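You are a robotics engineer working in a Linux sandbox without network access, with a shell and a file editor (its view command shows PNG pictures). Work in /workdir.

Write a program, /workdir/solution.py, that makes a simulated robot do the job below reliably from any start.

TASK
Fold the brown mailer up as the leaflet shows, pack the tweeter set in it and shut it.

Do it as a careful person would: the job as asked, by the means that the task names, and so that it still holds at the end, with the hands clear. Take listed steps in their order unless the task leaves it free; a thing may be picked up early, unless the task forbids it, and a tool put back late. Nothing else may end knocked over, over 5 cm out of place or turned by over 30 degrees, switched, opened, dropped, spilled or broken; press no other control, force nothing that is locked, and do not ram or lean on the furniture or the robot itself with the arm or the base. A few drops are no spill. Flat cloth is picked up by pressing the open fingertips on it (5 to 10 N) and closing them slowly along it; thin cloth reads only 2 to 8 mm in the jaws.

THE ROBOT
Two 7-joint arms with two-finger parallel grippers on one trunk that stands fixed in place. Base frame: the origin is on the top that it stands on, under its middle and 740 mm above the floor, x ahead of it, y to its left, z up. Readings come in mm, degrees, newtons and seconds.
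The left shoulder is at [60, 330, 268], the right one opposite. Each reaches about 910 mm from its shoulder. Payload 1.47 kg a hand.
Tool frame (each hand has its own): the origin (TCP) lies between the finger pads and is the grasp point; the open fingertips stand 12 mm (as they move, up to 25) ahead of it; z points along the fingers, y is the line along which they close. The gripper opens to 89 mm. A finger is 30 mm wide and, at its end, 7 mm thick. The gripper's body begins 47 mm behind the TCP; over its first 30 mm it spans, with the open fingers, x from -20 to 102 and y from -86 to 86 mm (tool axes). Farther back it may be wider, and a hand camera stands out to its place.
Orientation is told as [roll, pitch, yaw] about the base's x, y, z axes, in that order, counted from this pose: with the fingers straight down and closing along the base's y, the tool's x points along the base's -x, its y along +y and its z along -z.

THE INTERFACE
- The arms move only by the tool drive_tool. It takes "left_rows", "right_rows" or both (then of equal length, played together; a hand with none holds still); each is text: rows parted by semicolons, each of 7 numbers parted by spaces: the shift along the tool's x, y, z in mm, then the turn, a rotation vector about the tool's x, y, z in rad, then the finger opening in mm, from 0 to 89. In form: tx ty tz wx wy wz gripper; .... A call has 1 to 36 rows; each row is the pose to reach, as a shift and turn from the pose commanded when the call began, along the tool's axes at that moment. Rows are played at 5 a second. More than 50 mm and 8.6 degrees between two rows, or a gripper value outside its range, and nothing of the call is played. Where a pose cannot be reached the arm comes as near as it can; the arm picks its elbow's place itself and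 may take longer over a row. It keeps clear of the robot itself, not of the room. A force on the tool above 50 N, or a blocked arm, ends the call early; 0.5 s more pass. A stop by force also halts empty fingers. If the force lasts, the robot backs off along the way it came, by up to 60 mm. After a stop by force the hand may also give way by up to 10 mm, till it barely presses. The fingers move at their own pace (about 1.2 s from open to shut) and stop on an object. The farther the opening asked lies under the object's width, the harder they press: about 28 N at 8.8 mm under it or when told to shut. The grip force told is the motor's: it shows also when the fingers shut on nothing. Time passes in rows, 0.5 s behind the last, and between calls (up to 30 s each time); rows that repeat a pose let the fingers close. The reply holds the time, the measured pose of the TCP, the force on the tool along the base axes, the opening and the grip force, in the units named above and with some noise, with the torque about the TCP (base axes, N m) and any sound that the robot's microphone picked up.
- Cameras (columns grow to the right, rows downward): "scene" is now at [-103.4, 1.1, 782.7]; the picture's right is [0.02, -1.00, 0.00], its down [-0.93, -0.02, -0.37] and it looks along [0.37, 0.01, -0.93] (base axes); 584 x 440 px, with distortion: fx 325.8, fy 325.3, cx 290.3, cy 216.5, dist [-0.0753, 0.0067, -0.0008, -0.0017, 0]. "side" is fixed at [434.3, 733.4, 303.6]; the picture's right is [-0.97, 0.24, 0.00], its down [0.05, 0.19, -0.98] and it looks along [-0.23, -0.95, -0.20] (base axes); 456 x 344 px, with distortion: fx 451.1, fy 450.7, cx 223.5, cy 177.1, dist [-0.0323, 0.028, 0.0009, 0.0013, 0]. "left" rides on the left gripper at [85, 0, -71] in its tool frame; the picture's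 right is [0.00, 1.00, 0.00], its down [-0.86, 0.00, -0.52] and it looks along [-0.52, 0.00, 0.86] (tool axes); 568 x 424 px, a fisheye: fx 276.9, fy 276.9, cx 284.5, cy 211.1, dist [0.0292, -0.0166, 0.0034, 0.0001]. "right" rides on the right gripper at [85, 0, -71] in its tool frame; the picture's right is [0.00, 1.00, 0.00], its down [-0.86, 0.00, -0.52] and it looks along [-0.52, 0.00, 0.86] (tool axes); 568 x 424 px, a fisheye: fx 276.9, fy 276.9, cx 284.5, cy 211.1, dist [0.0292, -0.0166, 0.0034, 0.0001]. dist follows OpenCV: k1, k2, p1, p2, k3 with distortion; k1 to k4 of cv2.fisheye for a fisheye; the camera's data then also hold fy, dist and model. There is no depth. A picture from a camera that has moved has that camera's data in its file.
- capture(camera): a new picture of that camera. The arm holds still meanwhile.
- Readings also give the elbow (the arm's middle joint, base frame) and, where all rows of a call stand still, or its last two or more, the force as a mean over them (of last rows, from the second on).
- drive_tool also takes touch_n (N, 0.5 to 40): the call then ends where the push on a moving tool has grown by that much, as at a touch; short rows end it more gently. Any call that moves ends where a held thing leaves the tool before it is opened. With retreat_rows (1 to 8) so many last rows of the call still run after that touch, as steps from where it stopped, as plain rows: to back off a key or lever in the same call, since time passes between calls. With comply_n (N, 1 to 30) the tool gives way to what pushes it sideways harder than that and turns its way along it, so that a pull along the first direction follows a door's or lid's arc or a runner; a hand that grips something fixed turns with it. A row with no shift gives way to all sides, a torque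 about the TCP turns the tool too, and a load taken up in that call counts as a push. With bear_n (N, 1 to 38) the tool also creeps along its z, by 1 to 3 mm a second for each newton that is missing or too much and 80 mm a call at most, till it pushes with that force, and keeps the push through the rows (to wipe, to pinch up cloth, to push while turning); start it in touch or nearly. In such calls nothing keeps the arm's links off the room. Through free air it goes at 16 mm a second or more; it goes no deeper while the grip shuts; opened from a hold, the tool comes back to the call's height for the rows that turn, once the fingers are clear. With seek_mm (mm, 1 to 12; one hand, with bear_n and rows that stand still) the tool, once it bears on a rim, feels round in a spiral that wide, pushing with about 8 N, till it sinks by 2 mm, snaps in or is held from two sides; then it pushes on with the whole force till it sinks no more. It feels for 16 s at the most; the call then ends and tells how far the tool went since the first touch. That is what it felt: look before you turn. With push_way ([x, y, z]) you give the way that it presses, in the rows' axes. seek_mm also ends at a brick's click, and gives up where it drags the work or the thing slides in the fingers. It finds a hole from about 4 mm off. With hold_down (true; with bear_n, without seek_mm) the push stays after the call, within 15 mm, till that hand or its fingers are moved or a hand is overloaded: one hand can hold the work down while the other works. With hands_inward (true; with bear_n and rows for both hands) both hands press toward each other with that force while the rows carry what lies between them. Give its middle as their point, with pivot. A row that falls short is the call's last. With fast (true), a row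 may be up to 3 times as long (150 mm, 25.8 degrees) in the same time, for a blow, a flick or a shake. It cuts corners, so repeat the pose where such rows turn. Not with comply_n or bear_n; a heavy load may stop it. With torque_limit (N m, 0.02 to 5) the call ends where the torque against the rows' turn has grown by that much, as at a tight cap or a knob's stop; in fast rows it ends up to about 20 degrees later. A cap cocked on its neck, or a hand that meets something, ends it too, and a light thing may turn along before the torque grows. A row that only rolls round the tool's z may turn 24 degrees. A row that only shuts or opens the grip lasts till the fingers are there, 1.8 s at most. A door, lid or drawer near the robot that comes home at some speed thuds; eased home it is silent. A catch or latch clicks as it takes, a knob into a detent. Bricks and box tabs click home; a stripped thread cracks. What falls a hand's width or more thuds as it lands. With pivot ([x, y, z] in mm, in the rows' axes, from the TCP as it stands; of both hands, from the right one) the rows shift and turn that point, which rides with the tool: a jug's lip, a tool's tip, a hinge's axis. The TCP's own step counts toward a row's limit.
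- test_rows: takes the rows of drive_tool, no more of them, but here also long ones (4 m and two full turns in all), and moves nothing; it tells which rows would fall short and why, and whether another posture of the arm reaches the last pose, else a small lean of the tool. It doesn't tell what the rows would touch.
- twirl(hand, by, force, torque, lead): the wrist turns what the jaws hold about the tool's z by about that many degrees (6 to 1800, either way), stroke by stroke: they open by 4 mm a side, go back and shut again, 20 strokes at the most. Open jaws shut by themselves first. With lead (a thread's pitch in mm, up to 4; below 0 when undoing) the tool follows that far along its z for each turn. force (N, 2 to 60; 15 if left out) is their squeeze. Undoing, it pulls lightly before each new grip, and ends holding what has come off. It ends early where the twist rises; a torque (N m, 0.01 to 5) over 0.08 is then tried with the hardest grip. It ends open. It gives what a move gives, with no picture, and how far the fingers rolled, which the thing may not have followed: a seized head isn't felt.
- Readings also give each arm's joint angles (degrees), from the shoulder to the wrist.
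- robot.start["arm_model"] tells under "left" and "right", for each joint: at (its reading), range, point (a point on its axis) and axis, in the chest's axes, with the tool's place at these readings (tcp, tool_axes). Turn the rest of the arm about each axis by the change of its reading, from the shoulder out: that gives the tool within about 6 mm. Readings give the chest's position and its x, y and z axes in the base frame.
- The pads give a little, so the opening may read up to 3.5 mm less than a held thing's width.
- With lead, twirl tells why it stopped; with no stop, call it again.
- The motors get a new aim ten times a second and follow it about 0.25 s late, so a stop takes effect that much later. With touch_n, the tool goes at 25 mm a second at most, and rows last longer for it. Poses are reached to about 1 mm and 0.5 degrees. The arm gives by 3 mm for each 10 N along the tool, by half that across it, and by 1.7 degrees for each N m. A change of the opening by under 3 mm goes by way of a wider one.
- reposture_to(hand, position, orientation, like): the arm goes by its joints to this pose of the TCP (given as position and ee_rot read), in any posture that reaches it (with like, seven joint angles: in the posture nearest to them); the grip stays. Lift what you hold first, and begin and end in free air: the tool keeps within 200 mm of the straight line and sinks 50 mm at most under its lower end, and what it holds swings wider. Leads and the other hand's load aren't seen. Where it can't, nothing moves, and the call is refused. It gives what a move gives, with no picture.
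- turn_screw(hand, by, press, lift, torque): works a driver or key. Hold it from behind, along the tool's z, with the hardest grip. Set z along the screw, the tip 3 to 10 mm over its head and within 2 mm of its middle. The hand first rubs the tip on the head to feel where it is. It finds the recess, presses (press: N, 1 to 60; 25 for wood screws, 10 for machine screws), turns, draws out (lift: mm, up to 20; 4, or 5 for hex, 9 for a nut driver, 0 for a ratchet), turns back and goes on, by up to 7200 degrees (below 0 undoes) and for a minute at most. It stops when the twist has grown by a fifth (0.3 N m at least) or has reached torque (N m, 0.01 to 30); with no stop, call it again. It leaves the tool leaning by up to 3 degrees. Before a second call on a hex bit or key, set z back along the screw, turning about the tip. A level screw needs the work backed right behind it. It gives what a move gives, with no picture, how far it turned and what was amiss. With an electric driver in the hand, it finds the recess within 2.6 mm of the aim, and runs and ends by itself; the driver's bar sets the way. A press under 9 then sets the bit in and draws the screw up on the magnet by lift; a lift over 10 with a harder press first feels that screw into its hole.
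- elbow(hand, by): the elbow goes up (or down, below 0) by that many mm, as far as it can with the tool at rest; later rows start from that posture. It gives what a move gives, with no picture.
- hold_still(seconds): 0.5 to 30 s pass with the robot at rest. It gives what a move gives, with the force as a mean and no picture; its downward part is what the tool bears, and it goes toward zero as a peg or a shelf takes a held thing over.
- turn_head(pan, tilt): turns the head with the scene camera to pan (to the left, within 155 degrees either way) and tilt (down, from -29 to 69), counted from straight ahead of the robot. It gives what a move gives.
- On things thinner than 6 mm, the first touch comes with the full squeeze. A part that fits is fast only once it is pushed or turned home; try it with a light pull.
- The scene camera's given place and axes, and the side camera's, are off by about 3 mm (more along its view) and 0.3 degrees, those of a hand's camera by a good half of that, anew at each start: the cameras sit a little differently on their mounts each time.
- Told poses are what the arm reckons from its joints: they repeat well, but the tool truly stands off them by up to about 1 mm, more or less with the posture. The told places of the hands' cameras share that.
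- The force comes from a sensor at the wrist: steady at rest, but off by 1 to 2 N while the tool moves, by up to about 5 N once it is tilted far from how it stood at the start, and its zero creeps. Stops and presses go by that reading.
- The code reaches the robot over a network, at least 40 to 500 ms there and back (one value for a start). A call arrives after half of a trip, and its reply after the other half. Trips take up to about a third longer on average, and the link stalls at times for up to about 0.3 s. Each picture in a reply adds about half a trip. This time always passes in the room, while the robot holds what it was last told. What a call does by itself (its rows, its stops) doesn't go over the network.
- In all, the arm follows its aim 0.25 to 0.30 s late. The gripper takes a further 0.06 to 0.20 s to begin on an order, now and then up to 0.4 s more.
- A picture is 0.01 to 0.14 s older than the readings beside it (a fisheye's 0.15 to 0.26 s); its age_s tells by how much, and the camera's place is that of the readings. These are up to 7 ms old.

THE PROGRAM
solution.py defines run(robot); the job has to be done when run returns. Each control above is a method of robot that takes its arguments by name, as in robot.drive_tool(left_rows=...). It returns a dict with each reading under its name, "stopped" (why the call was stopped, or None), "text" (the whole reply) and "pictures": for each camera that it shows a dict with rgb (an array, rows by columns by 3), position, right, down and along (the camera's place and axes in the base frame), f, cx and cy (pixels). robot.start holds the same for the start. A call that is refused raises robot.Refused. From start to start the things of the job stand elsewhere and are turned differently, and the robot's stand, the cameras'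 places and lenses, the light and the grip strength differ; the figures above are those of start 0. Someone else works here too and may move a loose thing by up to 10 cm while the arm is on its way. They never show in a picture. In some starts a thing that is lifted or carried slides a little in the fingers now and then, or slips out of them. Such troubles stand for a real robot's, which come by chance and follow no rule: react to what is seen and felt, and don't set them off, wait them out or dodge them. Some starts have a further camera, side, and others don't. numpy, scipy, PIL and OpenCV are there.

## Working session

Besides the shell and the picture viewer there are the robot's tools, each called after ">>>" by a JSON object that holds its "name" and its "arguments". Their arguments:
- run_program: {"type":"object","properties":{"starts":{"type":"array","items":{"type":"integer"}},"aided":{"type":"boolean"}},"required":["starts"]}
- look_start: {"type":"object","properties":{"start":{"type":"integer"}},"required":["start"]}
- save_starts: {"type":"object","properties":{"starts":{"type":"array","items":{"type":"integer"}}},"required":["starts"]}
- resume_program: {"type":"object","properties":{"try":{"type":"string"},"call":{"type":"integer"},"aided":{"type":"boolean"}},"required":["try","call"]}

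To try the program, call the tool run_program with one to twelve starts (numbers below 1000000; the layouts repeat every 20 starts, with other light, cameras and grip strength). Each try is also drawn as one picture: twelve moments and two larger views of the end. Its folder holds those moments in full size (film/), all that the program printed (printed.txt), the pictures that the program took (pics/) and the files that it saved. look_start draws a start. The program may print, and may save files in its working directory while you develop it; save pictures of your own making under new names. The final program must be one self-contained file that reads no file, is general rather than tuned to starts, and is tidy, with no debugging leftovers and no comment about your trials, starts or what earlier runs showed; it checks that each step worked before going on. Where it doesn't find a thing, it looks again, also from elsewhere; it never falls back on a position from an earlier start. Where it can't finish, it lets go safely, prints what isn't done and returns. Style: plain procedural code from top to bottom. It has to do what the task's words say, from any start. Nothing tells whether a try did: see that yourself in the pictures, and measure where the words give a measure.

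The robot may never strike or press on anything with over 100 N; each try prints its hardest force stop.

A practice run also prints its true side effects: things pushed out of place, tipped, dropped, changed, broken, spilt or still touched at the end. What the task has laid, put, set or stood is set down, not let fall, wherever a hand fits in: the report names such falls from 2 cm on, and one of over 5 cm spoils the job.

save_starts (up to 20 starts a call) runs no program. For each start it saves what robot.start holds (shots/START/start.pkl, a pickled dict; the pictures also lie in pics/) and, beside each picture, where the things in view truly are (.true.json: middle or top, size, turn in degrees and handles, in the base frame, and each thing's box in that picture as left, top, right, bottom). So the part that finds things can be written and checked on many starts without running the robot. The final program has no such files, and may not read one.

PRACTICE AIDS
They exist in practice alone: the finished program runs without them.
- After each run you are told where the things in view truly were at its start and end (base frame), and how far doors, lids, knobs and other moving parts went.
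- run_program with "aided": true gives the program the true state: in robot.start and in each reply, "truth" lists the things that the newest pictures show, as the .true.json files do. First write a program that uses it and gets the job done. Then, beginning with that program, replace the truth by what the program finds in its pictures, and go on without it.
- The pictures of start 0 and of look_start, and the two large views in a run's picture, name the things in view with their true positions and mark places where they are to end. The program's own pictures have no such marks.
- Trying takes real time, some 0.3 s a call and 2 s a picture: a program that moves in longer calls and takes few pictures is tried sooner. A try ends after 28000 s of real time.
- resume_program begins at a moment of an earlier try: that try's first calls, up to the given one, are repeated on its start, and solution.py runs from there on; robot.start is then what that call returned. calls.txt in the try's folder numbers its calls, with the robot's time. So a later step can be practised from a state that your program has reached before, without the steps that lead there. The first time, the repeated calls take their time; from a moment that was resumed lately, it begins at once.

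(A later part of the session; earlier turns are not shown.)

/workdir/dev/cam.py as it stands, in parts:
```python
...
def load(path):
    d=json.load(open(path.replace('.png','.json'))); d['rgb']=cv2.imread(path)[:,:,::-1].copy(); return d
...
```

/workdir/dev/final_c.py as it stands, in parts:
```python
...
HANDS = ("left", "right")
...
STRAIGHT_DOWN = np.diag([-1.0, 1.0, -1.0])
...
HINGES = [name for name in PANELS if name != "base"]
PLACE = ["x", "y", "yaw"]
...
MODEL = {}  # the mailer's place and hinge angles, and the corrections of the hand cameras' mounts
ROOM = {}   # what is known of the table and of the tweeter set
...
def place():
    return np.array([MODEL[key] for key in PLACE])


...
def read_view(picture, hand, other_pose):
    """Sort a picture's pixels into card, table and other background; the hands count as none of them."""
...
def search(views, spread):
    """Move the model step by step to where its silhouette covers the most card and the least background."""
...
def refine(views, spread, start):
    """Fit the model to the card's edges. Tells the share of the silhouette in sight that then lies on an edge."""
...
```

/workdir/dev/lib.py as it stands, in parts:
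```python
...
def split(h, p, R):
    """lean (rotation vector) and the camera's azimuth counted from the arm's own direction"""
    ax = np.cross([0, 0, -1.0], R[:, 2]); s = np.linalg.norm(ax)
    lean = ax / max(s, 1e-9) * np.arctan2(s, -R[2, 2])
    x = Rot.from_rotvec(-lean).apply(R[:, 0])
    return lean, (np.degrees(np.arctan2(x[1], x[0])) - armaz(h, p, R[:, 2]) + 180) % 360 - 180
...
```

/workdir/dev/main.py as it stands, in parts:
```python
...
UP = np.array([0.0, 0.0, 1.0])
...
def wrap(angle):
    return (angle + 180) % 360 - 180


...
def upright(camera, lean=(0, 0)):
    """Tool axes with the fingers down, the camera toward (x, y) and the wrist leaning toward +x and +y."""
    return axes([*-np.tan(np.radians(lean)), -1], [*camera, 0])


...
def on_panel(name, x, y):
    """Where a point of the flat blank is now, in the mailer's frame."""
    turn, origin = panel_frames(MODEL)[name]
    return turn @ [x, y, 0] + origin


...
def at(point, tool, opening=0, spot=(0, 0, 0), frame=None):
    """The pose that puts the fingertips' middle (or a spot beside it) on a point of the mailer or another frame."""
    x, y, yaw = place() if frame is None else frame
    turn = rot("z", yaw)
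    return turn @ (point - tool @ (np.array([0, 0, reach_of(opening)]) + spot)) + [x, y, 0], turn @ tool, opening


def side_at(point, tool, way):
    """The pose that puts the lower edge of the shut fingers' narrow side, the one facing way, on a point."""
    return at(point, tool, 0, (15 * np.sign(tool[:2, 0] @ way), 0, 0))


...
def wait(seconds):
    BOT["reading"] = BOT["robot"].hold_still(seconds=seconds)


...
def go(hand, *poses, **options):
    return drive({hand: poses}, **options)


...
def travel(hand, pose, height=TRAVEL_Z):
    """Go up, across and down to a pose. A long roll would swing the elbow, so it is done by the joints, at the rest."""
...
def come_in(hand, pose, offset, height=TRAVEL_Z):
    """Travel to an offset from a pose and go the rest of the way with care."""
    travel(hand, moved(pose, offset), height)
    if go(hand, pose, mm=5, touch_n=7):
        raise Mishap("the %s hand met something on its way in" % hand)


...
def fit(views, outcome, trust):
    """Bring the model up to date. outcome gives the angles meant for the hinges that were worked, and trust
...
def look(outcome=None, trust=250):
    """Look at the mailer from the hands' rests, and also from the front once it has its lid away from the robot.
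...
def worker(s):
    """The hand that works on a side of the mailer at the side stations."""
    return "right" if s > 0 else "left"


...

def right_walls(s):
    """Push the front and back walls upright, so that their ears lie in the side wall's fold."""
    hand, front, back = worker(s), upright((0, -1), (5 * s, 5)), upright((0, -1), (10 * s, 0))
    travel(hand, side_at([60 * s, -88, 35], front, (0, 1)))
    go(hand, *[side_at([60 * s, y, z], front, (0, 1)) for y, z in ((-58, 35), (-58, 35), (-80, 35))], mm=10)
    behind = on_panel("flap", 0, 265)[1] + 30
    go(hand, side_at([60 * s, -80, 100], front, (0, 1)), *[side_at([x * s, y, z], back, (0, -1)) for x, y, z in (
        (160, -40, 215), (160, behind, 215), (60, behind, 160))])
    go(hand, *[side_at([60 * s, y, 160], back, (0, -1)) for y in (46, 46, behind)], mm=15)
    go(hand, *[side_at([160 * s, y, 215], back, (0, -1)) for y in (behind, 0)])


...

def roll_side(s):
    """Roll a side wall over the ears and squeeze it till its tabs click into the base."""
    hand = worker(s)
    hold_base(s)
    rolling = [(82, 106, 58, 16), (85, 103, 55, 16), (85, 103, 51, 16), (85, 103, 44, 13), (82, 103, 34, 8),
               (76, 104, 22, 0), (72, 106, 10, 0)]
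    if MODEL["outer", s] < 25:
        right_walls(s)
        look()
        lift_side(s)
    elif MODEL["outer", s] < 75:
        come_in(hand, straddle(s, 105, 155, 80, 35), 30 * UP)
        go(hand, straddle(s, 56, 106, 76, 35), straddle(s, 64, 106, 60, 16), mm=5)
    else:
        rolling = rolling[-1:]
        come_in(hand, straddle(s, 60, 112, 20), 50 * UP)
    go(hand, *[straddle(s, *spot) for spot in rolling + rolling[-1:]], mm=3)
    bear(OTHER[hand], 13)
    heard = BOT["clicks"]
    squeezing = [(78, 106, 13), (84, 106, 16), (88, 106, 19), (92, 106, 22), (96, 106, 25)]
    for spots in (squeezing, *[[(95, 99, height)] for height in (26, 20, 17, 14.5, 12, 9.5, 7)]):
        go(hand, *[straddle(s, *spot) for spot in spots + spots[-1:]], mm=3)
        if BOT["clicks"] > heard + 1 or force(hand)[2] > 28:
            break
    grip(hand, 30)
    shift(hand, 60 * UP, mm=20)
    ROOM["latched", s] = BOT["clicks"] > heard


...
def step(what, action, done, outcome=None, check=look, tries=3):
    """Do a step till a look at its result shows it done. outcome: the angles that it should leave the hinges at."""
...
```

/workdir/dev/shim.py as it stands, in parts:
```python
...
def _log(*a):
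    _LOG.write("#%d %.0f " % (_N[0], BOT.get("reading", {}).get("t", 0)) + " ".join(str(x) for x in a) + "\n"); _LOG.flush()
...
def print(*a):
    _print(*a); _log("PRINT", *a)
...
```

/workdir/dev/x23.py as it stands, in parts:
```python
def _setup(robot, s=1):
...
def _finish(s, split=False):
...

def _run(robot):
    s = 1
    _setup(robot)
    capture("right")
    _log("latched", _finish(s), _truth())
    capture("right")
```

```bash
cd /workdir && python3 -c "
from PIL import Image
a=Image.open('runs/076_start406/pics/476_right.png');b=Image.open('runs/076_start406/pics/490_right.png')
m=Image.new('RGB',(a.width*2,a.height));m.paste(a,(0,0));m.paste(b,(a.width,0));m.resize((1700,635)).save('dev/v406b.png')"; ls runs/076_start406/film | head -20
```

```text
00_0s.png
01_38s.png
02_78s.png
03_118s.png
04_176s.png
05_254s.png
06_316s.png
07_438s.png
08_608s.png
09_756s.png
10_890s.png
11_995s.png
```

View /workdir/dev/v406b.png

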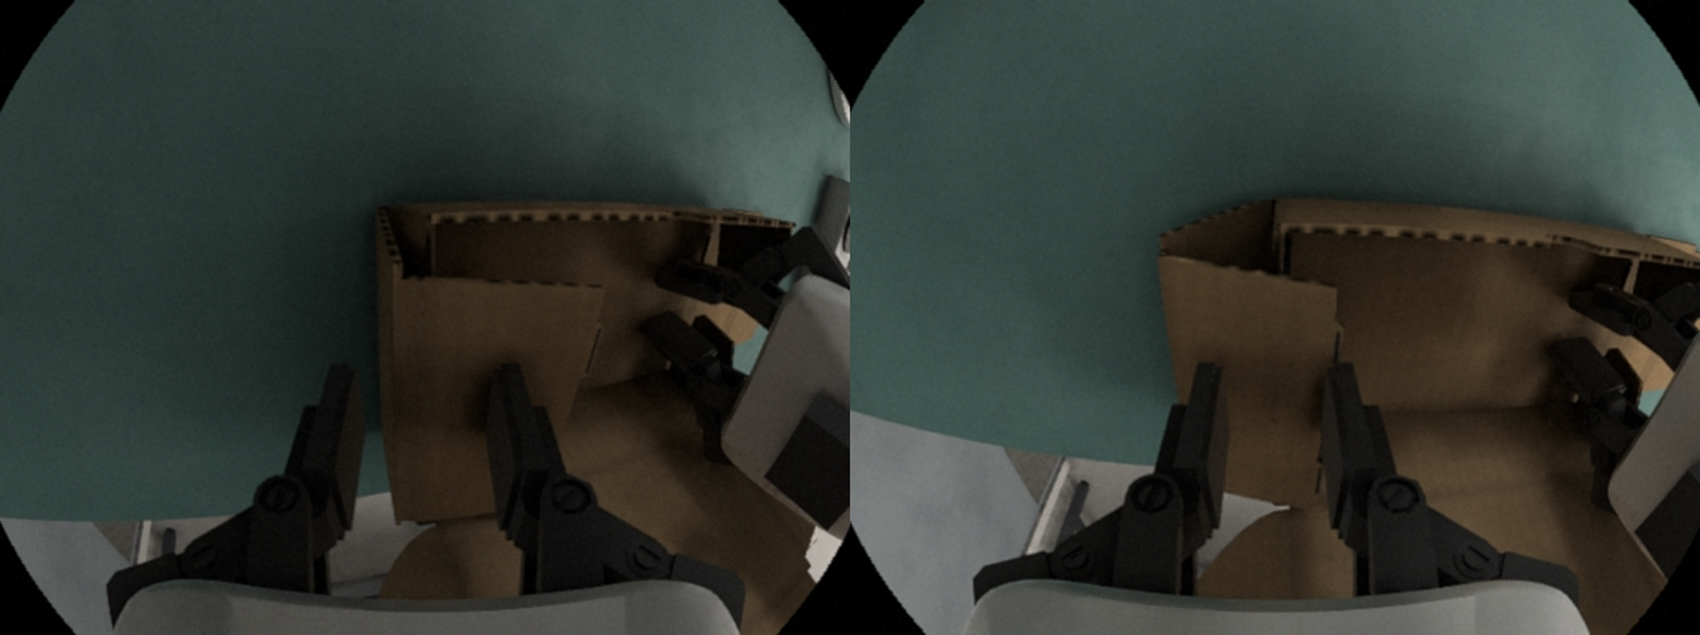

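```bash
cd /workdir && for r in 068_start134 068_start135 068_start137; do echo == $r; grep "FW=\|== STEP" runs/$r/trace.txt | cut -c1-140 | awk '/STEP 1[0-2]|FW=/' | sed -n 3,14p; done; for r in runs/068_start1*; do awk '/rolling a side/{f=1;n=0} f&&/fit/{n++; if(n<=1) print}' $r/log.txt | cut -c1-170; done; ls runs/075_start406/pics/*.png | tail -32 | xargs -n1 basename | tr '\n' ' '; sed -n 370,396p runs/075_start406/calls.txt | tr '\n' ';'; cat dev/cam.py | head -40
```

```text
== 068_start134
#111 263.7 fold_edge<fold_front R[42.6 -33.1 22.6] F[-3.4 -11. 18.8] g0 | FW=148 rfe=-30 lfe=-30
#112 273.7 fold_edge<fold_front L[41.7 43.3 8.4] F[-0.8 5.8 31.2] g0 R[42.7 -31.3 19.4] F[0.2 -4.3 6.7] g0 | FW=154 rfe=-56 lfe=-56
#113 276.7 fold_edge<fold_front R[41.6 -105. 48.5] F[0.5 -0. -0.6] g0 | FW=92 rfe=-30 lfe=-30
#193 459.4 pinch<pinch_front R[45.2 -53.4 29.9] F[0.1 -0.2 -0.2] g3 | M=215,-156,2 FW=90
#285 720.7 fold_ear<fold_up L[-74.6 -24.4 13.2] F[-0.2 0.9 0.3] g0 | FW=85 lfe=148
#303 772.6 pinch<pinch_front L[0.2 -57.5 29.6] F[0.1 0.5 0.3] g3 | M=271,-50,-90 FW=90
#348 == STEP 10 folding a front ear in
#353 904.1 fold_ear<fold_up R[74.1 -24.4 13.3] F[0.6 0.8 -0.7] g0 | M=270,49,-90 FW=88 rfe=153
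#362 == STEP 11 rolling a side wall
#366 945.2 right_walls<roll_side R[61.3 -94.9 36.1] F[0. 0.5 -0.5] g0 | FW=91
#417 == STEP 12 rolling a side wall
#449 1145.3 fly<travel L[-340.7 30.2 267.6] F[0.4 0.3 0.4] g89 | FW=90
== 068_start135
#157 348.8 fold_edge<fold_front R[43.4 -33.3 22.2] F[-3.5 -9.3 19.4] g0 | FW=148 rfe=-29 lfe=-29
#158 358.6 fold_edge<fold_front L[43. 44.1 8.4] F[-0.4 5.3 28.9] g0 R[43.6 -31.5 19.2] F[0.2 -2.7 8.1] g0 | FW=153 rfe=-53 lfe=-53
#159 361.5 fold_edge<fold_front R[41.9 -105.2 48.2] F[0.1 0.4 -0.2] g0 | FW=91 rfe=-28 lfe=-28
#253 563.9 bring_to<press_back R[10.7 -52.8 30.7] F[0.2 0.1 0.1] g3 | M=209,-148,-10 tilt1 FW=89
#308 712.3 bear<hold_down L[-57.6 -11. 4.7] F[-1.2 -0.9 27.3] g33 | FW=86
#310 716.6 bear<hold_down L[-57.7 -11.2 4.6] F[-1.6 0. 30.4] g34 | FW=85
#359 850.6 pinch<pinch_front L[45.1 -60.1 29.3] F[-0. 0.5 -1.1] g3 | M=231,48,-90 FW=90
#402 == STEP 10 folding a front ear in
#407 973.5 fold_ear<fold_up L[-73.2 -24.8 12.4] F[-0.7 1.1 -1. ] g0 | FW=88 lfe=148
#416 == STEP 11 rolling a side wall
#420 1012.2 right_walls<roll_side L[-60.9 -94.5 36.2] F[0. 0.5 -0.9] g0 | FW=91
#465 == STEP 12 rolling a side wall
== 068_start137
#129 251.3 fold_edge<fold_front R[42.3 -33. 22.1] F[-4.1 -10.2 18.7] g0 | FW=148 rfe=-29 lfe=-29
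#130 260.9 fold_edge<fold_front L[43.2 42.7 8.7] F[-2.2 4.7 29.8] g0 R[42.4 -31.2 18.9] F[-0.1 -4.3 7.1] g0 | FW=154 rfe=-55 lfe=-55
#131 263.6 fold_edge<fold_front R[41.6 -104.2 48.3] F[0.8 -0.2 -0.3] g0 | FW=91 rfe=-30 lfe=-30
#213 419.8 bring_to<press_back R[9.4 2.5 30.4] F[1.3 -0.3 -0.7] g3 | M=258,-81,-61 FW=90
#273 560.4 bear<hold_down R[57.5 -11.1 4.8] F[1.4 1.8 26.6] g34 | FW=88
#305 646.1 fold_ear<fold_up L[-115.8 -27.5 12.9] F[0.1 -0.9 0.1] g0 | FW=86 lfe=88
#321 680.5 pinch<pinch_front L[0.4 -57.5 30.2] F[0.2 -0.4 -0.1] g3 | M=271,-52,-91 FW=90 BW=82
#366 == STEP 10 folding a front ear in
#373 801.5 fold_ear<fold_up R[117.2 -27.4 12.1] F[0.4 0.7 -0.6] g0 | FW=87 rfe=88
#380 == STEP 11 rolling a side wall
#384 826.8 right_walls<roll_side R[60. -94.8 36.6] F[0.2 0.5 -0.4] g0 | FW=91
#430 == STEP 12 rolling a side wall
#400 834 fitRR q [0.87] 0.1s model [268.2  46.1 -90.3] err [-0.8 -0.9 -0.3] FW=92/88 rbe=85/90 lfe=85/88 lbe=84/89
#476 982 fitLL q [0.91] 0.1s model [270.2 -48.6 -90.1] err [-0.8  1.4 -0.1] lfe=85/88 lbe=84/89
#388 875 fitRR q [0.86] 0.1s model [267.6  47.  -90.2] err [-1.4  0.  -0.2] FW=94/90 rbe=86/90 lbe=83/90
#463 1034 fitLL q [0.89] 0.2s model [271.5 -49.8 -90.1] err [-0.5  1.2 -0.1] lbe=83/90
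#399 888 fitRR q [0.89] 0.1s model [269.5  50.1 -89.7] err [ 0.5 -0.9  0.3] FW=93/89 rfe=84/87 rbe=86/92 lfe=84/88 lbe=85/90
#473 1045 fitLL q [0.95] 0.1s model [271.5 -48.5 -90.2] err [ 0.5  0.5 -0.2] lfe=84/88 lbe=85/89
#375 968 fitRR q [0.88] 0.1s model [269.7  50.4 -89.9] err [-0.3  1.4  0.1] FW=93/90 rfe=85/91 rbe=85/92 lfe=84/88 lbe=84/90
#452 1153 fitLL q [0.91] 0.1s model [272.7 -50.8 -89.9] err [-0.3  0.2  0.1] FW=92/90 lfe=84/88 lbe=84/90
#429 1033 fitLL q [0.89] 0.2s model [227.1 -50.1 -89.6] err [ 0.1 -0.1  0.4] rfe=85/88 rbe=85/90 lfe=85/88 lbe=85/92
#499 1200 fitRR q [0.84] 0.1s model [232.3  50.2 -90. ] err [1.3 0.2 0. ] rfe=85/88 rbe=85/90
#414 880 fitLL q [0.91] 0.1s model [227.2 -49.5 -89.4] err [-0.8 -0.5 -0.4] FW=84/90 TF=7/2 rfe=84/88 rbe=83/90 lbe=84/89
#490 1029 fitRR q [0.8] 0.1s model [228.2  50.  -90.1] err [ 0.2  1.  -0.1] FW=84/90 rfe=84/88 rbe=83/90
#393 846 fitRR q [0.87] 0.1s model [269.   48.1 -90.3] err [ 0.  -1.9 -0.3] FW=94/90 rfe=85/88 rbe=85/88 lfe=84/87 lbe=83/91
#466 994 fitLL q [0.91] 0.1s model [271.8 -48.  -90.5] err [-0.2  1.  -0.5] lfe=84/87 lbe=83/91
#450 1074 fitRR q [0.95] 0.1s model [228.2  47.2 -89.9] err [-0.8 -0.8  0.1] FW=94/89 rfe=84/88 lfe=84/87 lbe=85/89
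#523 1240 fitLL q [0.95] 0.1s model [232.  -46.3 -89.8] err [-1.   0.7  0.2] TF=-3/-0 lfe=84/87 lbe=85/89
414_right.png 420_right.png 430_right.png 434_right.png 444_right.png 448_right.png 489_right.png 493_right.png 510_right.png 514_right.png 532_right.png 537_right.png 553_right.png 557_right.png 576_right.png 580_right.png 596_right.png 600_right.png 618_right.png 623_right.png 640_right.png 644_right.png 663_right.png 667_right.png 685_right.png 689_right.png 707_right.png 711_right.png 728_right.png 732_right.png 750_right.png 754_right.png 370 851.5 s drive_tool;371 854.3 s drive_tool;372 857.1 s drive_tool;373 860.3 s drive_tool;374 869.1 s hold_still;375 870.9 s drive_tool;376 872.1 s drive_tool;377 874.7 s drive_tool;378 875.0 s capture;379 877.8 s drive_tool;380 883.1 s reposture_to;381 884.7 s drive_tool;382 884.9 s capture;383 890.2 s reposture_to;384 892.7 s drive_tool;385 895.7 s drive_tool;386 897.9 s drive_tool;387 901.7 s drive_tool;388 905.3 s drive_tool;389 907.5 s drive_tool;390 909.3 s drive_tool;391 909.6 s capture;392 912.3 s drive_tool;393 917.6 s reposture_to;394 919.2 s drive_tool;395 919.5 s capture;396 923.6 s reposture_to;import numpy as np, cv2, json
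def load(path):
    d=json.load(open(path.replace('.png','.json'))); d['rgb']=cv2.imread(path)[:,:,::-1].copy(); return d
def project(pic,P):
    P=np.asarray(P,float); d=P-np.array(pic['position'],float)
    x,y,z=d@np.array(pic['right']),d@np.array(pic['down']),d@np.array(pic['along'])
    k=list(pic.get('dist') or [0]*5); fy=pic.get('fy',pic['f'])
    if pic.get('model')=='fisheye':
        r=np.hypot(x,y)+1e-9; t=np.arctan2(r,z); t2=t*t
        s=t*(1+t2*(k[0]+t2*(k[1]+t2*(k[2]+t2*k[3]))))/r
        u,v=x*s,y*s; ok=t<1.25
    else:
        zz=np.maximum(z,1e-3); a,b=x/zz,y/zz; r2=a*a+b*b; g=1+r2*(k[0]+r2*(k[1]+r2*k[4]))
        u=a*g+2*k[2]*a*b+k[3]*(r2+2*a*a); v=b*g+k[2]*(r2+2*b*b)+2*k[3]*a*b; ok=(z>0)&(r2<2.0)
    return np.stack([np.where(ok,u*pic['f']+pic['cx'],-1e3),np.where(ok,v*fy+pic['cy'],-1e3)],-1)
def ortho(pic,c,yaw,x0,x1,y0,y1,res=0.5,z=3):
    a=np.radians(yaw); X,Y=np.meshgrid(np.arange(x0,x1,res),np.arange(y1,y0,-res))
    P=np.stack([c[0]+X*np.cos(a)-Y*np.sin(a),c[1]+X*np.sin(a)+Y*np.cos(a),X*0+z],-1)
    uv=project(pic,P).astype(np.float32)
    return cv2.remap(pic['rgb'],uv[...,0],uv[...,1],cv2.INTER_CUBIC)
def grid(im,x0,x1,y0,y1,res,step=20):
    im=im.copy()
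    for x in np.arange(np.ceil(x0/step)*step,x1,step):
        cv2.putText(im,'%d'%x,(int((x-x0)/res)-10,12),0,0.35,(255,255,0))
        for y in np.arange(np.ceil(y0/step)*step,y1,step):
            cv2.circle(im,(int((x-x0)/res),int((y1-y)/res)),1,(255,0,0) if x and y else (0,0,255),-1)
    for y in np.arange(np.ceil(y0/step)*step,y1,step):
        cv2.putText(im,'%d'%y,(0,int((y1-y)/res)+4),0,0.35,(255,255,0))
    return im
```

```bash
cd /workdir && cat > dev/t21.py <<'EOF'
import sys, glob; sys.path.insert(0,'dev')
from final_c import *
import cam
np.set_printoptions(suppress=True, precision=1)
def view(p):
    d=cam.load(p); h='right' if 'right' in p.split('/')[-1] else 'left'
    return read_view(d,h,(np.array([268.,108,30]), STRAIGHT_DOWN))
def reset(**kw):
    MODEL.update({k:0.0 for k in PLACE+HINGES}); MODEL.update({("mount",h,i):0.0 for h in HANDS for i in range(6)})
    MODEL.update(x=267,y=50,yaw=-91,front=84,back=84,lid=3,flap=5)
    for s in (1,-1): MODEL['front ear',s]=88; MODEL['back ear',s]=88
ROOM['fixed']=[]
D='runs/075_start406/pics/'
print(sorted(p.split('/')[-1] for p in glob.glob(D+'*.png'))[-50:-24])
for a,b,out in (('430','434',{}),('444','448',{}),('489','493',{('outer',1):53,('top',1):41,('inner',1):72}),('510','514',{('outer',1):53,('top',1):41,('inner',1):72}),('750','754',{('outer',1):53,('top',1):41,('inner',1):72})):
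    vs=[view(D+n+'_right.png') for n in (a,b)]
    reset(); MODEL.update(out); st=dict(MODEL)
    spread={"x":8,"y":8,"yaw":3,"front":10,"back":6,"lid":6,"flap":6,**{k:6 for k in out},('front ear',1):4,('back ear',1):4,('front ear',-1):4,('back ear',-1):4}
    search(vs,spread); q=refine(vs,spread,st); q=refine(vs,spread,st)
    print(a,round(q,2),place(),{k:round(MODEL[k]) for k in spread if k not in PLACE})
ims=[cam.load(D+n+'_right.png')['rgb'] for n in ('430','434','444','448')]
im=np.vstack([np.hstack(ims[:2]),np.hstack(ims[2:])])
cv2.imwrite('dev/v406c.png',cv2.resize(np.clip(im[:,:,::-1]*1.6,0,255).astype(np.uint8),None,fx=1.3,fy=1.3))
EOF
python3 dev/t21.py
```

```text
['218_right.png', '227_left.png', '246_left.png', '247_right.png', '271_right.png', '275_right.png', '296_left.png', '300_left.png', '304_right.png', '308_right.png', '322_left.png', '326_left.png', '340_left.png', '345_left.png', '356_left.png', '360_left.png', '396_right.png', '401_right.png', '414_right.png', '420_right.png', '430_right.png', '434_right.png', '444_right.png', '448_right.png', '489_right.png', '493_right.png']
Traceback (most recent call last):
  File "/workdir/dev/t21.py", line 16, in <module>
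    vs=[view(D+n+'_right.png') for n in (a,b)]
        ~~~~^^^^^^^^^^^^^^^^^^
  File "/workdir/dev/t21.py", line 7, in view
    return read_view(d,h,(np.array([268.,108,30]), STRAIGHT_DOWN))
  File "/workdir/dev/final_c.py", line 515, in read_view
    cv2.circle(unhidden, [int(v) for v in project(view, centre)], int(1.2 * view["f"] * radius / distance), 0, -1)
                                          ~~~~~~~^^^^^^^^^^^^^^
  File "/workdir/dev/final_c.py", line 488, in project
    mount = np.array([model["mount", view["hand"], index] for index in range(6)])
                      ~~~~~^^^^^^^^^^^^^^^^^^^^^^^^^^^^^^
KeyError: ('mount', 'right', 0)
```

View /workdir/dev/v406c.png

```text
The path /workdir/dev/v406c.png does not exist. Please provide a valid path.
```

```bash
cd /workdir && sed -i 's/^ROOM\[.fixed.\]=\[\]/ROOM["fixed"]=[]; reset()/' dev/t21.py && python3 dev/t21.py | tail -5
```

```text
430 0.86 [269.1  49.2 -90.4] {'front': 90, 'back': 79, 'lid': 3, 'flap': -4, ('front ear', 1): 88, ('back ear', 1): 88, ('front ear', -1): 88, ('back ear', -1): 88}
444 0.83 [269.   48.9 -90.4] {'front': 75, 'back': 84, 'lid': 2, 'flap': -3, ('front ear', 1): 88, ('back ear', 1): 88, ('front ear', -1): 88, ('back ear', -1): 88}
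489 0.87 [266.8  47.7 -89.6] {'front': 84, 'back': 82, 'lid': 3, 'flap': -3, ('outer', 1): 47, ('top', 1): 37, ('inner', 1): 69, ('front ear', 1): 88, ('back ear', 1): 88, ('front ear', -1): 88, ('back ear', -1): 88}
510 0.91 [266.4  48.2 -89.7] {'front': 87, 'back': 82, 'lid': 3, 'flap': -4, ('outer', 1): 47, ('top', 1): 37, ('inner', 1): 69, ('front ear', 1): 88, ('back ear', 1): 88, ('front ear', -1): 88, ('back ear', -1): 88}
750 0.87 [261.8  47.5 -89.5] {'front': 85, 'back': 83, 'lid': 2, 'flap': -2, ('outer', 1): 48, ('top', 1): 37, ('inner', 1): 70, ('front ear', 1): 88, ('back ear', 1): 88, ('front ear', -1): 88, ('back ear', -1): 88}
```

View /workdir/dev/v406c.png

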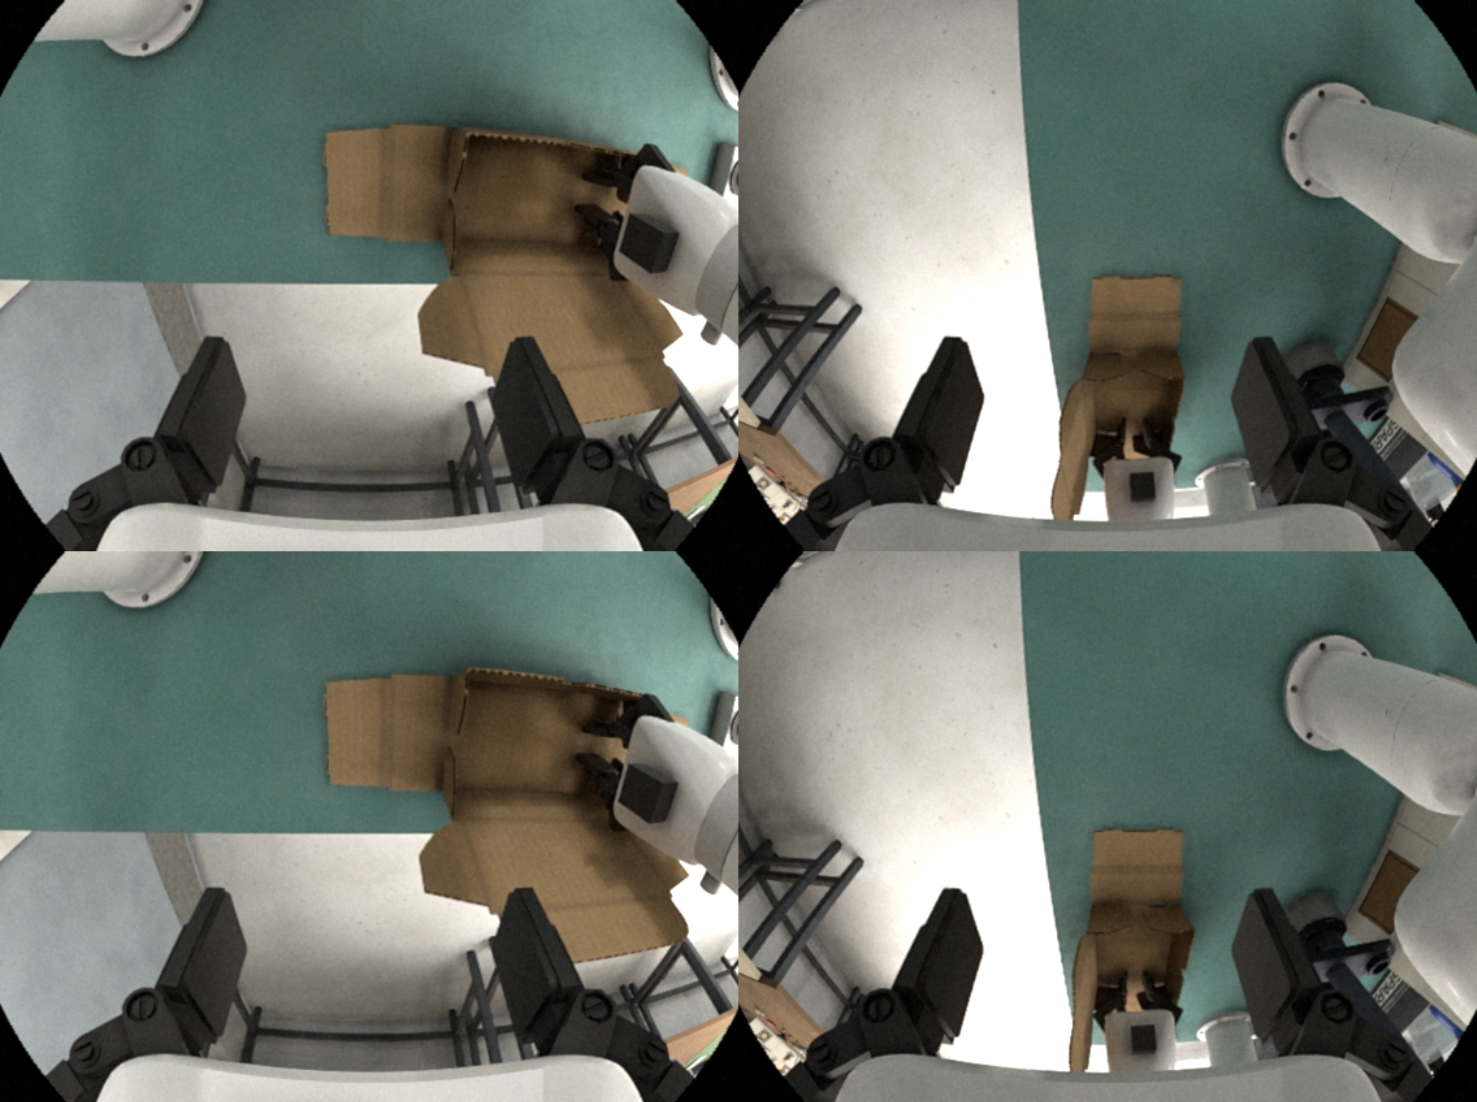

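```bash
cd /workdir && mkdir -p dev/keep_c && cp dev/p[0-9].py dev/keep_c/ && python3 - <<'EOF'
import sys
sys.path.insert(0,'/workdir/dev'); from ed import *
fn('p4','right_walls','''def right_front(s):
    """Push the front wall upright, so that its ear lies low in the side wall's fold."""
    hand, tool = worker(s), upright((0, -1), (5 * s, 5))
    travel(hand, side_at([60 * s, -88, 35], tool, (0, 1)))
    go(hand, *[side_at([60 * s, y, 35], tool, (0, 1)) for y in (-58, -58, -80)], mm=10)
    go(hand, side_at([60 * s, -80, 100], tool, (0, 1)))


def right_walls(s):
    """Push the front and back walls upright, and see that the front wall has stayed so."""
    hand, tool, behind = worker(s), upright((0, -1), (10 * s, 0)), on_panel("flap", 0, 265)[1] + 30
    right_front(s)
    go(hand, *[side_at([x * s, y, z], tool, (0, -1)) for x, y, z in (
        (160, -40, 215), (160, behind, 215), (60, behind, 160))])
    go(hand, *[side_at([60 * s, y, 160], tool, (0, -1)) for y in (46, 46, behind)], mm=15)
    go(hand, *[side_at([160 * s, y, 215], tool, (0, -1)) for y in (behind, 0)])
    look({"front": 90}, 0)
    if MODEL["front"] < 83:
        right_front(s)
        look({"front": 90}, 0)
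''')
sub('p4','''        right_walls(s)
        look()
''','''        right_walls(s)
''')
sub('p4','''def roll_side(s):''','''def crease_top(s):
    """Push a half rolled side wall upright and press its narrow top flat, so that the inner wall hangs low enough."""
    def tips(x, z, lean):
        return at([x * s, -12, z], upright((0, -1), (lean * s, 0)))

    hand = worker(s)
    come_in(hand, tips(152, 40, 35), 40 * UP)
    for spot in ((106, 47, 35), (105, 53, 35), (98, 59, 35), (96.5, 55, 25), (95, 52, 10), (94.5, 48, 0), (94.5, 48, 0)):
        go(hand, tips(*spot), mm=4, deg=4)
    wait(6)
    go(hand, tips(95, 62, 0), tips(100, 95, 10), mm=8)


def roll_side(s):''')
sub('p4','''    elif MODEL["outer", s] < 75:
''','''    elif MODEL["outer", s] < 75:
        if MODEL["inner", s] > MODEL["top", s]:
            right_front(s)
            crease_top(s)
''')
s=open('dev/x23.py').read()
i=s.index('def _run')
s=s[:i]+'''def _run(robot):
    s = 1
    _setup(robot)
    _log("latched", _finish(s))
    rolled_up = {("outer", s): 89.5, ("top", s): 80.5, ("inner", s): 98.5, ("back ear", s): 90, ("front ear", s): 90}
    look(rolled_up)
    step("rolling a side wall", lambda: roll_side(s), lambda: ROOM.get(("latched", s)) and MODEL["outer", s] > 68,
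         rolled_up, tries=1)
'''
open('dev/x23.py','w').write(s)
EOF
dev/mk dev/x23.py
cat > dev/t22.py <<'EOF'
import sys, glob, pickle, re; sys.path.insert(0,'dev')
from main import *
import cam
np.set_printoptions(suppress=True, precision=1)
ROOM['fixed']=[]
for run in sorted(glob.glob('runs/06[78]_start*')):
    try: L=open(run+'/log.txt').read().split('\n')
    except Exception: continue
    for i,l in enumerate(L):
        if 'rolling a side' in l:
            nxt=[m for m in L[i+1:i+8] if ' fit' in m or '== STEP' in m]
            fits=[]
            for m in nxt:
                if '== STEP' in m: break
                fits.append(m)
            if len(fits)<2: continue
            n=int(fits[-2].split()[0][1:])
            F=pickle.load(open(run+'/fit_%04d.pkl'%n,'rb'))
            if F['outcome']: continue
            MODEL.update(F['before'])
            vs=[]
            for k in F['ids']:
                V=pickle.load(open(run+'/view_%04d.pkl'%k,'rb')); vs.append(read_view(V['picture'],V['hand'],V['other']))
            t=F['truth']; o=run[5:]+' %d true F%.0f before %.0f |'%(n,t.get('front',-1),F['before']['front'])
            for out,tr in (({},250),({'front':90},0),({'front':90},250)):
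                MODEL.update(F['before']); ok=fit(vs,out,tr)
                o+=' %s F%.0f %s |'%('' if ok else 'BAD',MODEL['front'],np.array([MODEL['x']-t['x'],MODEL['y']-t['y'],wrap(MODEL['yaw']-t['yaw'])]))
            print(o)
def view(p): return read_view(cam.load(p),'right',(np.array([268.,108,30]), STRAIGHT_DOWN))
MODEL.update({k:0.0 for k in PLACE+HINGES}); MODEL.update({("mount",h,i):0.0 for h in HANDS for i in range(6)})
MODEL.update(x=269,y=49,yaw=-90.4,front=90,back=79,lid=3,flap=-3)
for s in (1,-1): MODEL['front ear',s]=86; MODEL['back ear',s]=86
B=dict(MODEL); vs=[view('runs/075_start406/pics/%d_right.png'%n) for n in (444,448)]
for out,tr in (({},250),({'front':90},0),({'front':90},250)):
    MODEL.update(B); print(406,fit(vs,out,tr),round(MODEL['front']),round(MODEL['back']),place())
EOF
timeout 100 python3 dev/t22.py
```

```text
067_start100 473 true F89 before 93 |  F93 [ 0.6 -0.2 -0.3] |  F93 [ 0.6 -0.2 -0.3] |  F93 [ 0.6 -0.2 -0.3] |
067_start100 542 true F90 before 93 |  F93 [-1.4  1.4 -0. ] |  F93 [-1.4  1.4 -0. ] |  F93 [-1.4  1.4 -0. ] |
067_start101 448 true F89 before 93 |  F93 [-0.4  1.1  0.1] |  F93 [-0.3  1.1  0.1] |  F93 [-0.3  1.1  0.1] |
067_start101 517 true F90 before 92 |  F92 [ 0.  -0.2 -0. ] |  F92 [ 0.  -0.1 -0. ] |  F92 [-0.  -0.2 -0.1] |
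067_start102 502 true F88 before 92 |  F92 [-0.1 -0.6 -0.6] |  F92 [-0.2 -0.6 -0.6] |  F92 [-0.2 -0.6 -0.6] |
067_start102 625 true F90 before 92 |  F92 [-0.8  0.2  0.3] |  F92 [-0.8  0.2  0.3] |  F92 [-0.8  0.2  0.3] |
067_start104 459 true F84 before 91 |  F89 [ 0.3  0.6 -0.6] |  F89 [ 0.4  0.6 -0.6] |  F89 [ 0.3  0.6 -0.6] |
067_start104 585 true F90 before 93 |  F92 [0.2 1.5 0.1] |  F92 [0.3 1.5 0.1] |  F92 [0.2 1.5 0.1] |
067_start106 443 true F89 before 93 |  F93 [ 0.7  2.3 -0.1] |  F93 [ 0.7  2.3 -0.1] |  F93 [ 0.7  2.3 -0.2] |
067_start106 510 true F90 before 92 |  F92 [-0.4  1.3 -0.2] |  F93 [-0.4  1.3 -0.2] |  F93 [-0.4  1.3 -0.2] |
067_start108 456 true F88 before 93 |  F93 [-0.9 -2.   0.2] |  F93 [-0.9 -1.9  0.2] |  F93 [-0.8 -2.   0.2] |
067_start108 581 true F90 before 91 |  F92 [ 0.  -0.8 -0. ] |  F92 [ 0.  -0.8 -0. ] |  F92 [-0.  -0.8 -0. ] |
067_start109 454 true F88 before 96 |  F93 [-0.9 -1.5 -0.2] |  F93 [-0.9 -1.5 -0.2] |  F93 [-0.9 -1.5 -0.2] |
067_start109 580 true F90 before 92 |  F91 [-0.7  0.4 -0.4] |  F91 [-0.7  0.5 -0.4] |  F91 [-0.7  0.5 -0.4] |
067_start111 461 true F86 before 89 |  F90 [ 1.   0.5 -0.3] |  F90 [ 1.   0.5 -0.3] |  F90 [ 1.   0.5 -0.3] |
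067_start111 586 true F90 before 92 |  F92 [ 1.8  1.9 -0.2] |  F92 [ 1.8  1.9 -0.2] |  F92 [ 1.8  1.9 -0.2] |
067_start113 475 true F87 before 91 |  F91 [ 0.5 -0.  -0.3] |  F91 [ 0.5  0.  -0.3] |  F91 [ 0.5 -0.  -0.3] |
067_start113 605 true F90 before 92 |  F92 [-0.1  1.5 -0.3] |  F92 [-0.1  1.5 -0.3] |  F92 [-0.   1.5 -0.3] |
067_start114 522 true F87 before 92 |  F92 [ 0.2 -1.9 -0.7] |  F92 [ 0.2 -1.9 -0.7] |  F92 [ 0.2 -1.9 -0.7] |
067_start114 681 true F90 before 92 |  F92 [-1.1  1.5  0.2] |  F92 [-1.1  1.5  0.1] |  F91 [-1.1  1.5  0.1] |
067_start117 491 true F88 before 93 |  F93 [-0.4 -0.1 -0.6] |  F92 [-0.4 -0.1 -0.6] |  F92 [-0.4 -0.1 -0.6] |
067_start117 618 true F90 before 92 |  F92 [-0.4  1.8 -0.2] |  F92 [-0.4  1.8 -0.2] |  F92 [-0.4  1.8 -0.2] |
067_start118 455 true F88 before 92 |  F93 [-1.6  1.7  0.2] |  F93 [-1.6  1.7  0.2] |  F93 [-1.6  1.7  0.2] |
067_start118 543 true F90 before 92 |  F92 [-0.2  1.  -0.4] |  F92 [-0.2  1.  -0.4] |  F92 [-0.2  1.1 -0.4] |
068_start125 400 true F88 before 89 |  F92 [-0.8 -0.9 -0.3] |  F93 [-0.8 -0.9 -0.3] |  F93 [-0.8 -0.9 -0.3] |
068_start125 489 true F90 before 92 |  F92 [-0.7  2.  -0.2] |  F92 [-0.7  2.  -0.2] |  F92 [-0.7  2.  -0.2] |
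068_start127 388 true F90 before 91 |  F94 [-1.4  0.  -0.2] |  F94 [-1.5  0.  -0.2] |  F94 [-1.5  0.  -0.2] |
068_start127 476 true F90 before 91 |  F91 [-0.8  1.2 -0.2] |  F91 [-0.8  1.2 -0.2] |  F91 [-0.8  1.2 -0.2] |
068_start132 399 true F89 before 90 |  F93 [ 0.5 -0.9  0.3] |  F93 [ 0.5 -1.   0.3] |  F93 [ 0.5 -0.9  0.3] |
068_start132 486 true F90 before 92 |  F91 [ 0.8  0.5 -0.3] |  F91 [ 0.8  0.5 -0.3] |  F92 [ 0.8  0.5 -0.3] |
068_start134 375 true F90 before 91 |  F93 [-0.3  1.4  0.1] |  F94 [-0.3  1.4  0.1] |  F94 [-0.4  1.4  0.1] |
068_start134 465 true F90 before 92 |  F92 [-0.4  0.1 -0.1] |  F92 [-0.5  0.1 -0.2] |  F92 [-0.5  0.  -0.2] |
068_start135 429 true F90 before 89 |  F92 [ 0.1 -0.1  0.4] |  F92 [ 0.  -0.1  0.4] |  F92 [ 0.1 -0.1  0.4] |
068_start135 512 true F90 before 90 |  F91 [ 1.3 -0.   0.3] |  F91 [1.2 0.  0.3] |  F91 [ 1.2 -0.1  0.3] |
068_start136 414 true F90 before 84 |  F84 [-0.8 -0.5 -0.4] |  F93 [-0.9 -0.1 -0.4] |  F93 [-0.9 -0.1 -0.4] |
068_start136 503 true F91 before 84 |  F84 [ 0.5  0.4 -0.4] |  F91 [ 0.4  0.3 -0.4] |  F91 [ 0.4  0.3 -0.4] |
068_start137 393 true F90 before 93 |  F94 [ 0.  -1.9 -0.3] |  F95 [-0.1 -1.9 -0.3] |  F95 [-0.1 -2.  -0.3] |
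068_start137 479 true F90 before 92 |  F92 [-0.2  0.4 -0.5] |  F92 [-0.1  0.4 -0.5] |  F92 [-0.2  0.4 -0.5] |
068_start139 450 true F89 before 91 |  F94 [-0.8 -0.8  0.1] |  F94 [-0.8 -0.8  0.1] |  F95 [-0.8 -0.8  0.1] |
068_start139 536 true F89 before 91 |  F91 [-0.8  0.4 -0.1] |  F90 [-0.8  0.4 -0.1] |  F90 [-0.8  0.4 -0.1] |
406 True 88 81 [262.8  47.5 -88.3]
406 True 76 83 [268.5  49.  -90.3]
406 True 76 83 [268.5  49.  -90.3]
```

>>> {"name": "resume_program", "arguments": {"try": "075_start406", "call": 420, "aided": true}}

```text
start 406: the program ran to its end; ended at 1115 s after 67 calls; force stops 0; side effects: pk mailer left inner is still touched; picture: runs/077_start406/film.png
truly, at the start (base frame, mm): brown mailer middle [216.0, -187.0, 2.0], turned 79.0 degrees; tweeter set middle [219.0, 189.0, 19.0], turned -170.0 degrees; brown mailer inside top [212.0, -187.0, 3.0], turned 79.0 degrees; brown mailer right front ear middle [320.0, -86.0, 2.0], turned to -0.0 degrees (shut 90.0, open 0.0); brown mailer left front ear middle [273.0, -321.0, 2.0], turned to -0.0 degrees (shut 90.0, open 0.0); brown mailer right inner wall middle [253.0, -7.0, 2.0], turned to 0.0 degrees (shut 90.0, open 0.0); brown mailer right wall top middle [247.0, -35.0, 2.0], turned to 0.0 degrees (shut 90.0, open 0.0); brown mailer right outer wall middle [241.0, -65.0, 2.0], turned to -0.0 degrees (shut 90.0, open 0.0); brown mailer left inner wall middle [180.0, -368.0, 2.0], turned to 0.0 degrees (shut 90.0, open 0.0); brown mailer left wall top middle [186.0, -339.0, 2.0], turned to 0.0 degrees (shut 90.0, open 0.0); brown mailer front wall middle [298.0, -204.0, 2.0], turned to 0.0 degrees (shut 90.0, open 0.0); brown mailer left outer wall middle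 [192.0, -310.0, 2.0], turned to -0.0 degrees (shut 90.0, open 0.0); brown mailer right back ear middle [160.0, -54.0, 2.0], turned to 0.0 degrees (shut 90.0, open 0.0); brown mailer left back ear middle [113.0, -289.0, 2.0], turned to 0.0 degrees (shut 90.0, open 0.0)
truly, at the end (base frame, mm): brown mailer middle [269.0, -45.0, 2.0], turned -90.0 degrees; tweeter set middle [237.0, 344.0, 19.0], turned 180.0 degrees; brown mailer inside top [273.0, -45.0, 3.0], turned -90.0 degrees; brown mailer left wall top middle [269.0, 110.0, 2.0], turned to -0.6 degrees (shut 90.0, open 0.0); brown mailer left inner wall middle [270.0, 139.0, 2.0], turned to 0.6 degrees (shut 90.0, open 0.0); brown mailer left outer wall middle [269.0, 80.0, 2.0], turned to -0.0 degrees (shut 90.0, open 0.0); brown mailer left front ear middle [228.0, 59.0, 32.0], turned to 70.5 degrees (shut 90.0, open 0.0); brown mailer left back ear middle [308.0, 57.0, 31.0], turned to 72.9 degrees (shut 90.0, open 0.0); brown mailer left lid wing middle [347.0, 61.0, 109.0], turned to 0.5 degrees (shut 90.0, open 0.0); brown mailer front wall middle [205.0, -44.0, 27.0], turned to 73.2 degrees (shut 90.0, open 0.0); brown mailer back wall middle [331.0, -45.0, 28.0], turned to 78.5 degrees (shut 90.0, open 0.0); brown mailer lid middle [346.0, -45.0, 107.0], turned to 0.4 degrees (shut 90.0, open 0.0); brown mailer right lid wing middle [346.0, -151.0, 109.0], turned to -0.6 degrees (shut 90.0, open 0.0); brown mailer tuck flap middle [361.0, -45.0, 184.0], turned to 1.3 degrees (shut 90.0, open 0.0); brown mailer right inner wall middle [268.0, -188.0, 52.0], turned to 69.5 degrees (shut 90.0, open 0.0); brown mailer right back ear middle [306.0, -143.0, 31.0], turned to 82.9 degrees (shut 90.0, open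 0.0)
truly, parts that move: brown mailer right front ear turns from 90 (shut) to 0 (open) degrees: -0 at the start, -0 to 98.8 on the way, 70.4 at the end; brown mailer left front ear turns from 90 (shut) to 0 (open) degrees: -0 at the start, -0 to 87.4 on the way, 70.5 at the end; brown mailer right inner wall turns from 90 (shut) to 0 (open) degrees: 0 at the start, 0 to 119.4 on the way, 69.5 at the end; brown mailer right wall top turns from 90 (shut) to 0 (open) degrees: 0 at the start, -0.4 to 85.5 on the way, 8.2 at the end; brown mailer right outer wall turns from 90 (shut) to 0 (open) degrees: -0 at the start, -0 to 91.2 on the way, 52.7 at the end; brown mailer left inner wall turns from 90 (shut) to 0 (open) degrees: 0 at the start, 0 to 0.6 on the way, 0.6 at the end; brown mailer left wall top turns from 90 (shut) to 0 (open) degrees: 0 at the start, -1.1 to 0 on the way, -0.6 at the end; brown mailer front wall turns from 90 (shut) to 0 (open) degrees: 0 at the start, 0 to 86.2 on the way, 73.2 at the end
^^^^^^^^^^^^^^^^^^^^^^^^^^^^^^^^^^^^^^^^^^^^^^^^^^^^^^^^
         rolled_up, tries=1)
         ^^^^^^^^^^^^^^^^^^^
  File "solution.py", line 1710, in step
    return _step(what, *a, **kw)
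  File "solution.py", line 1523, in step
    raise Unfinished(what)
<run_path>.Unfinished: rolling a side wall
```

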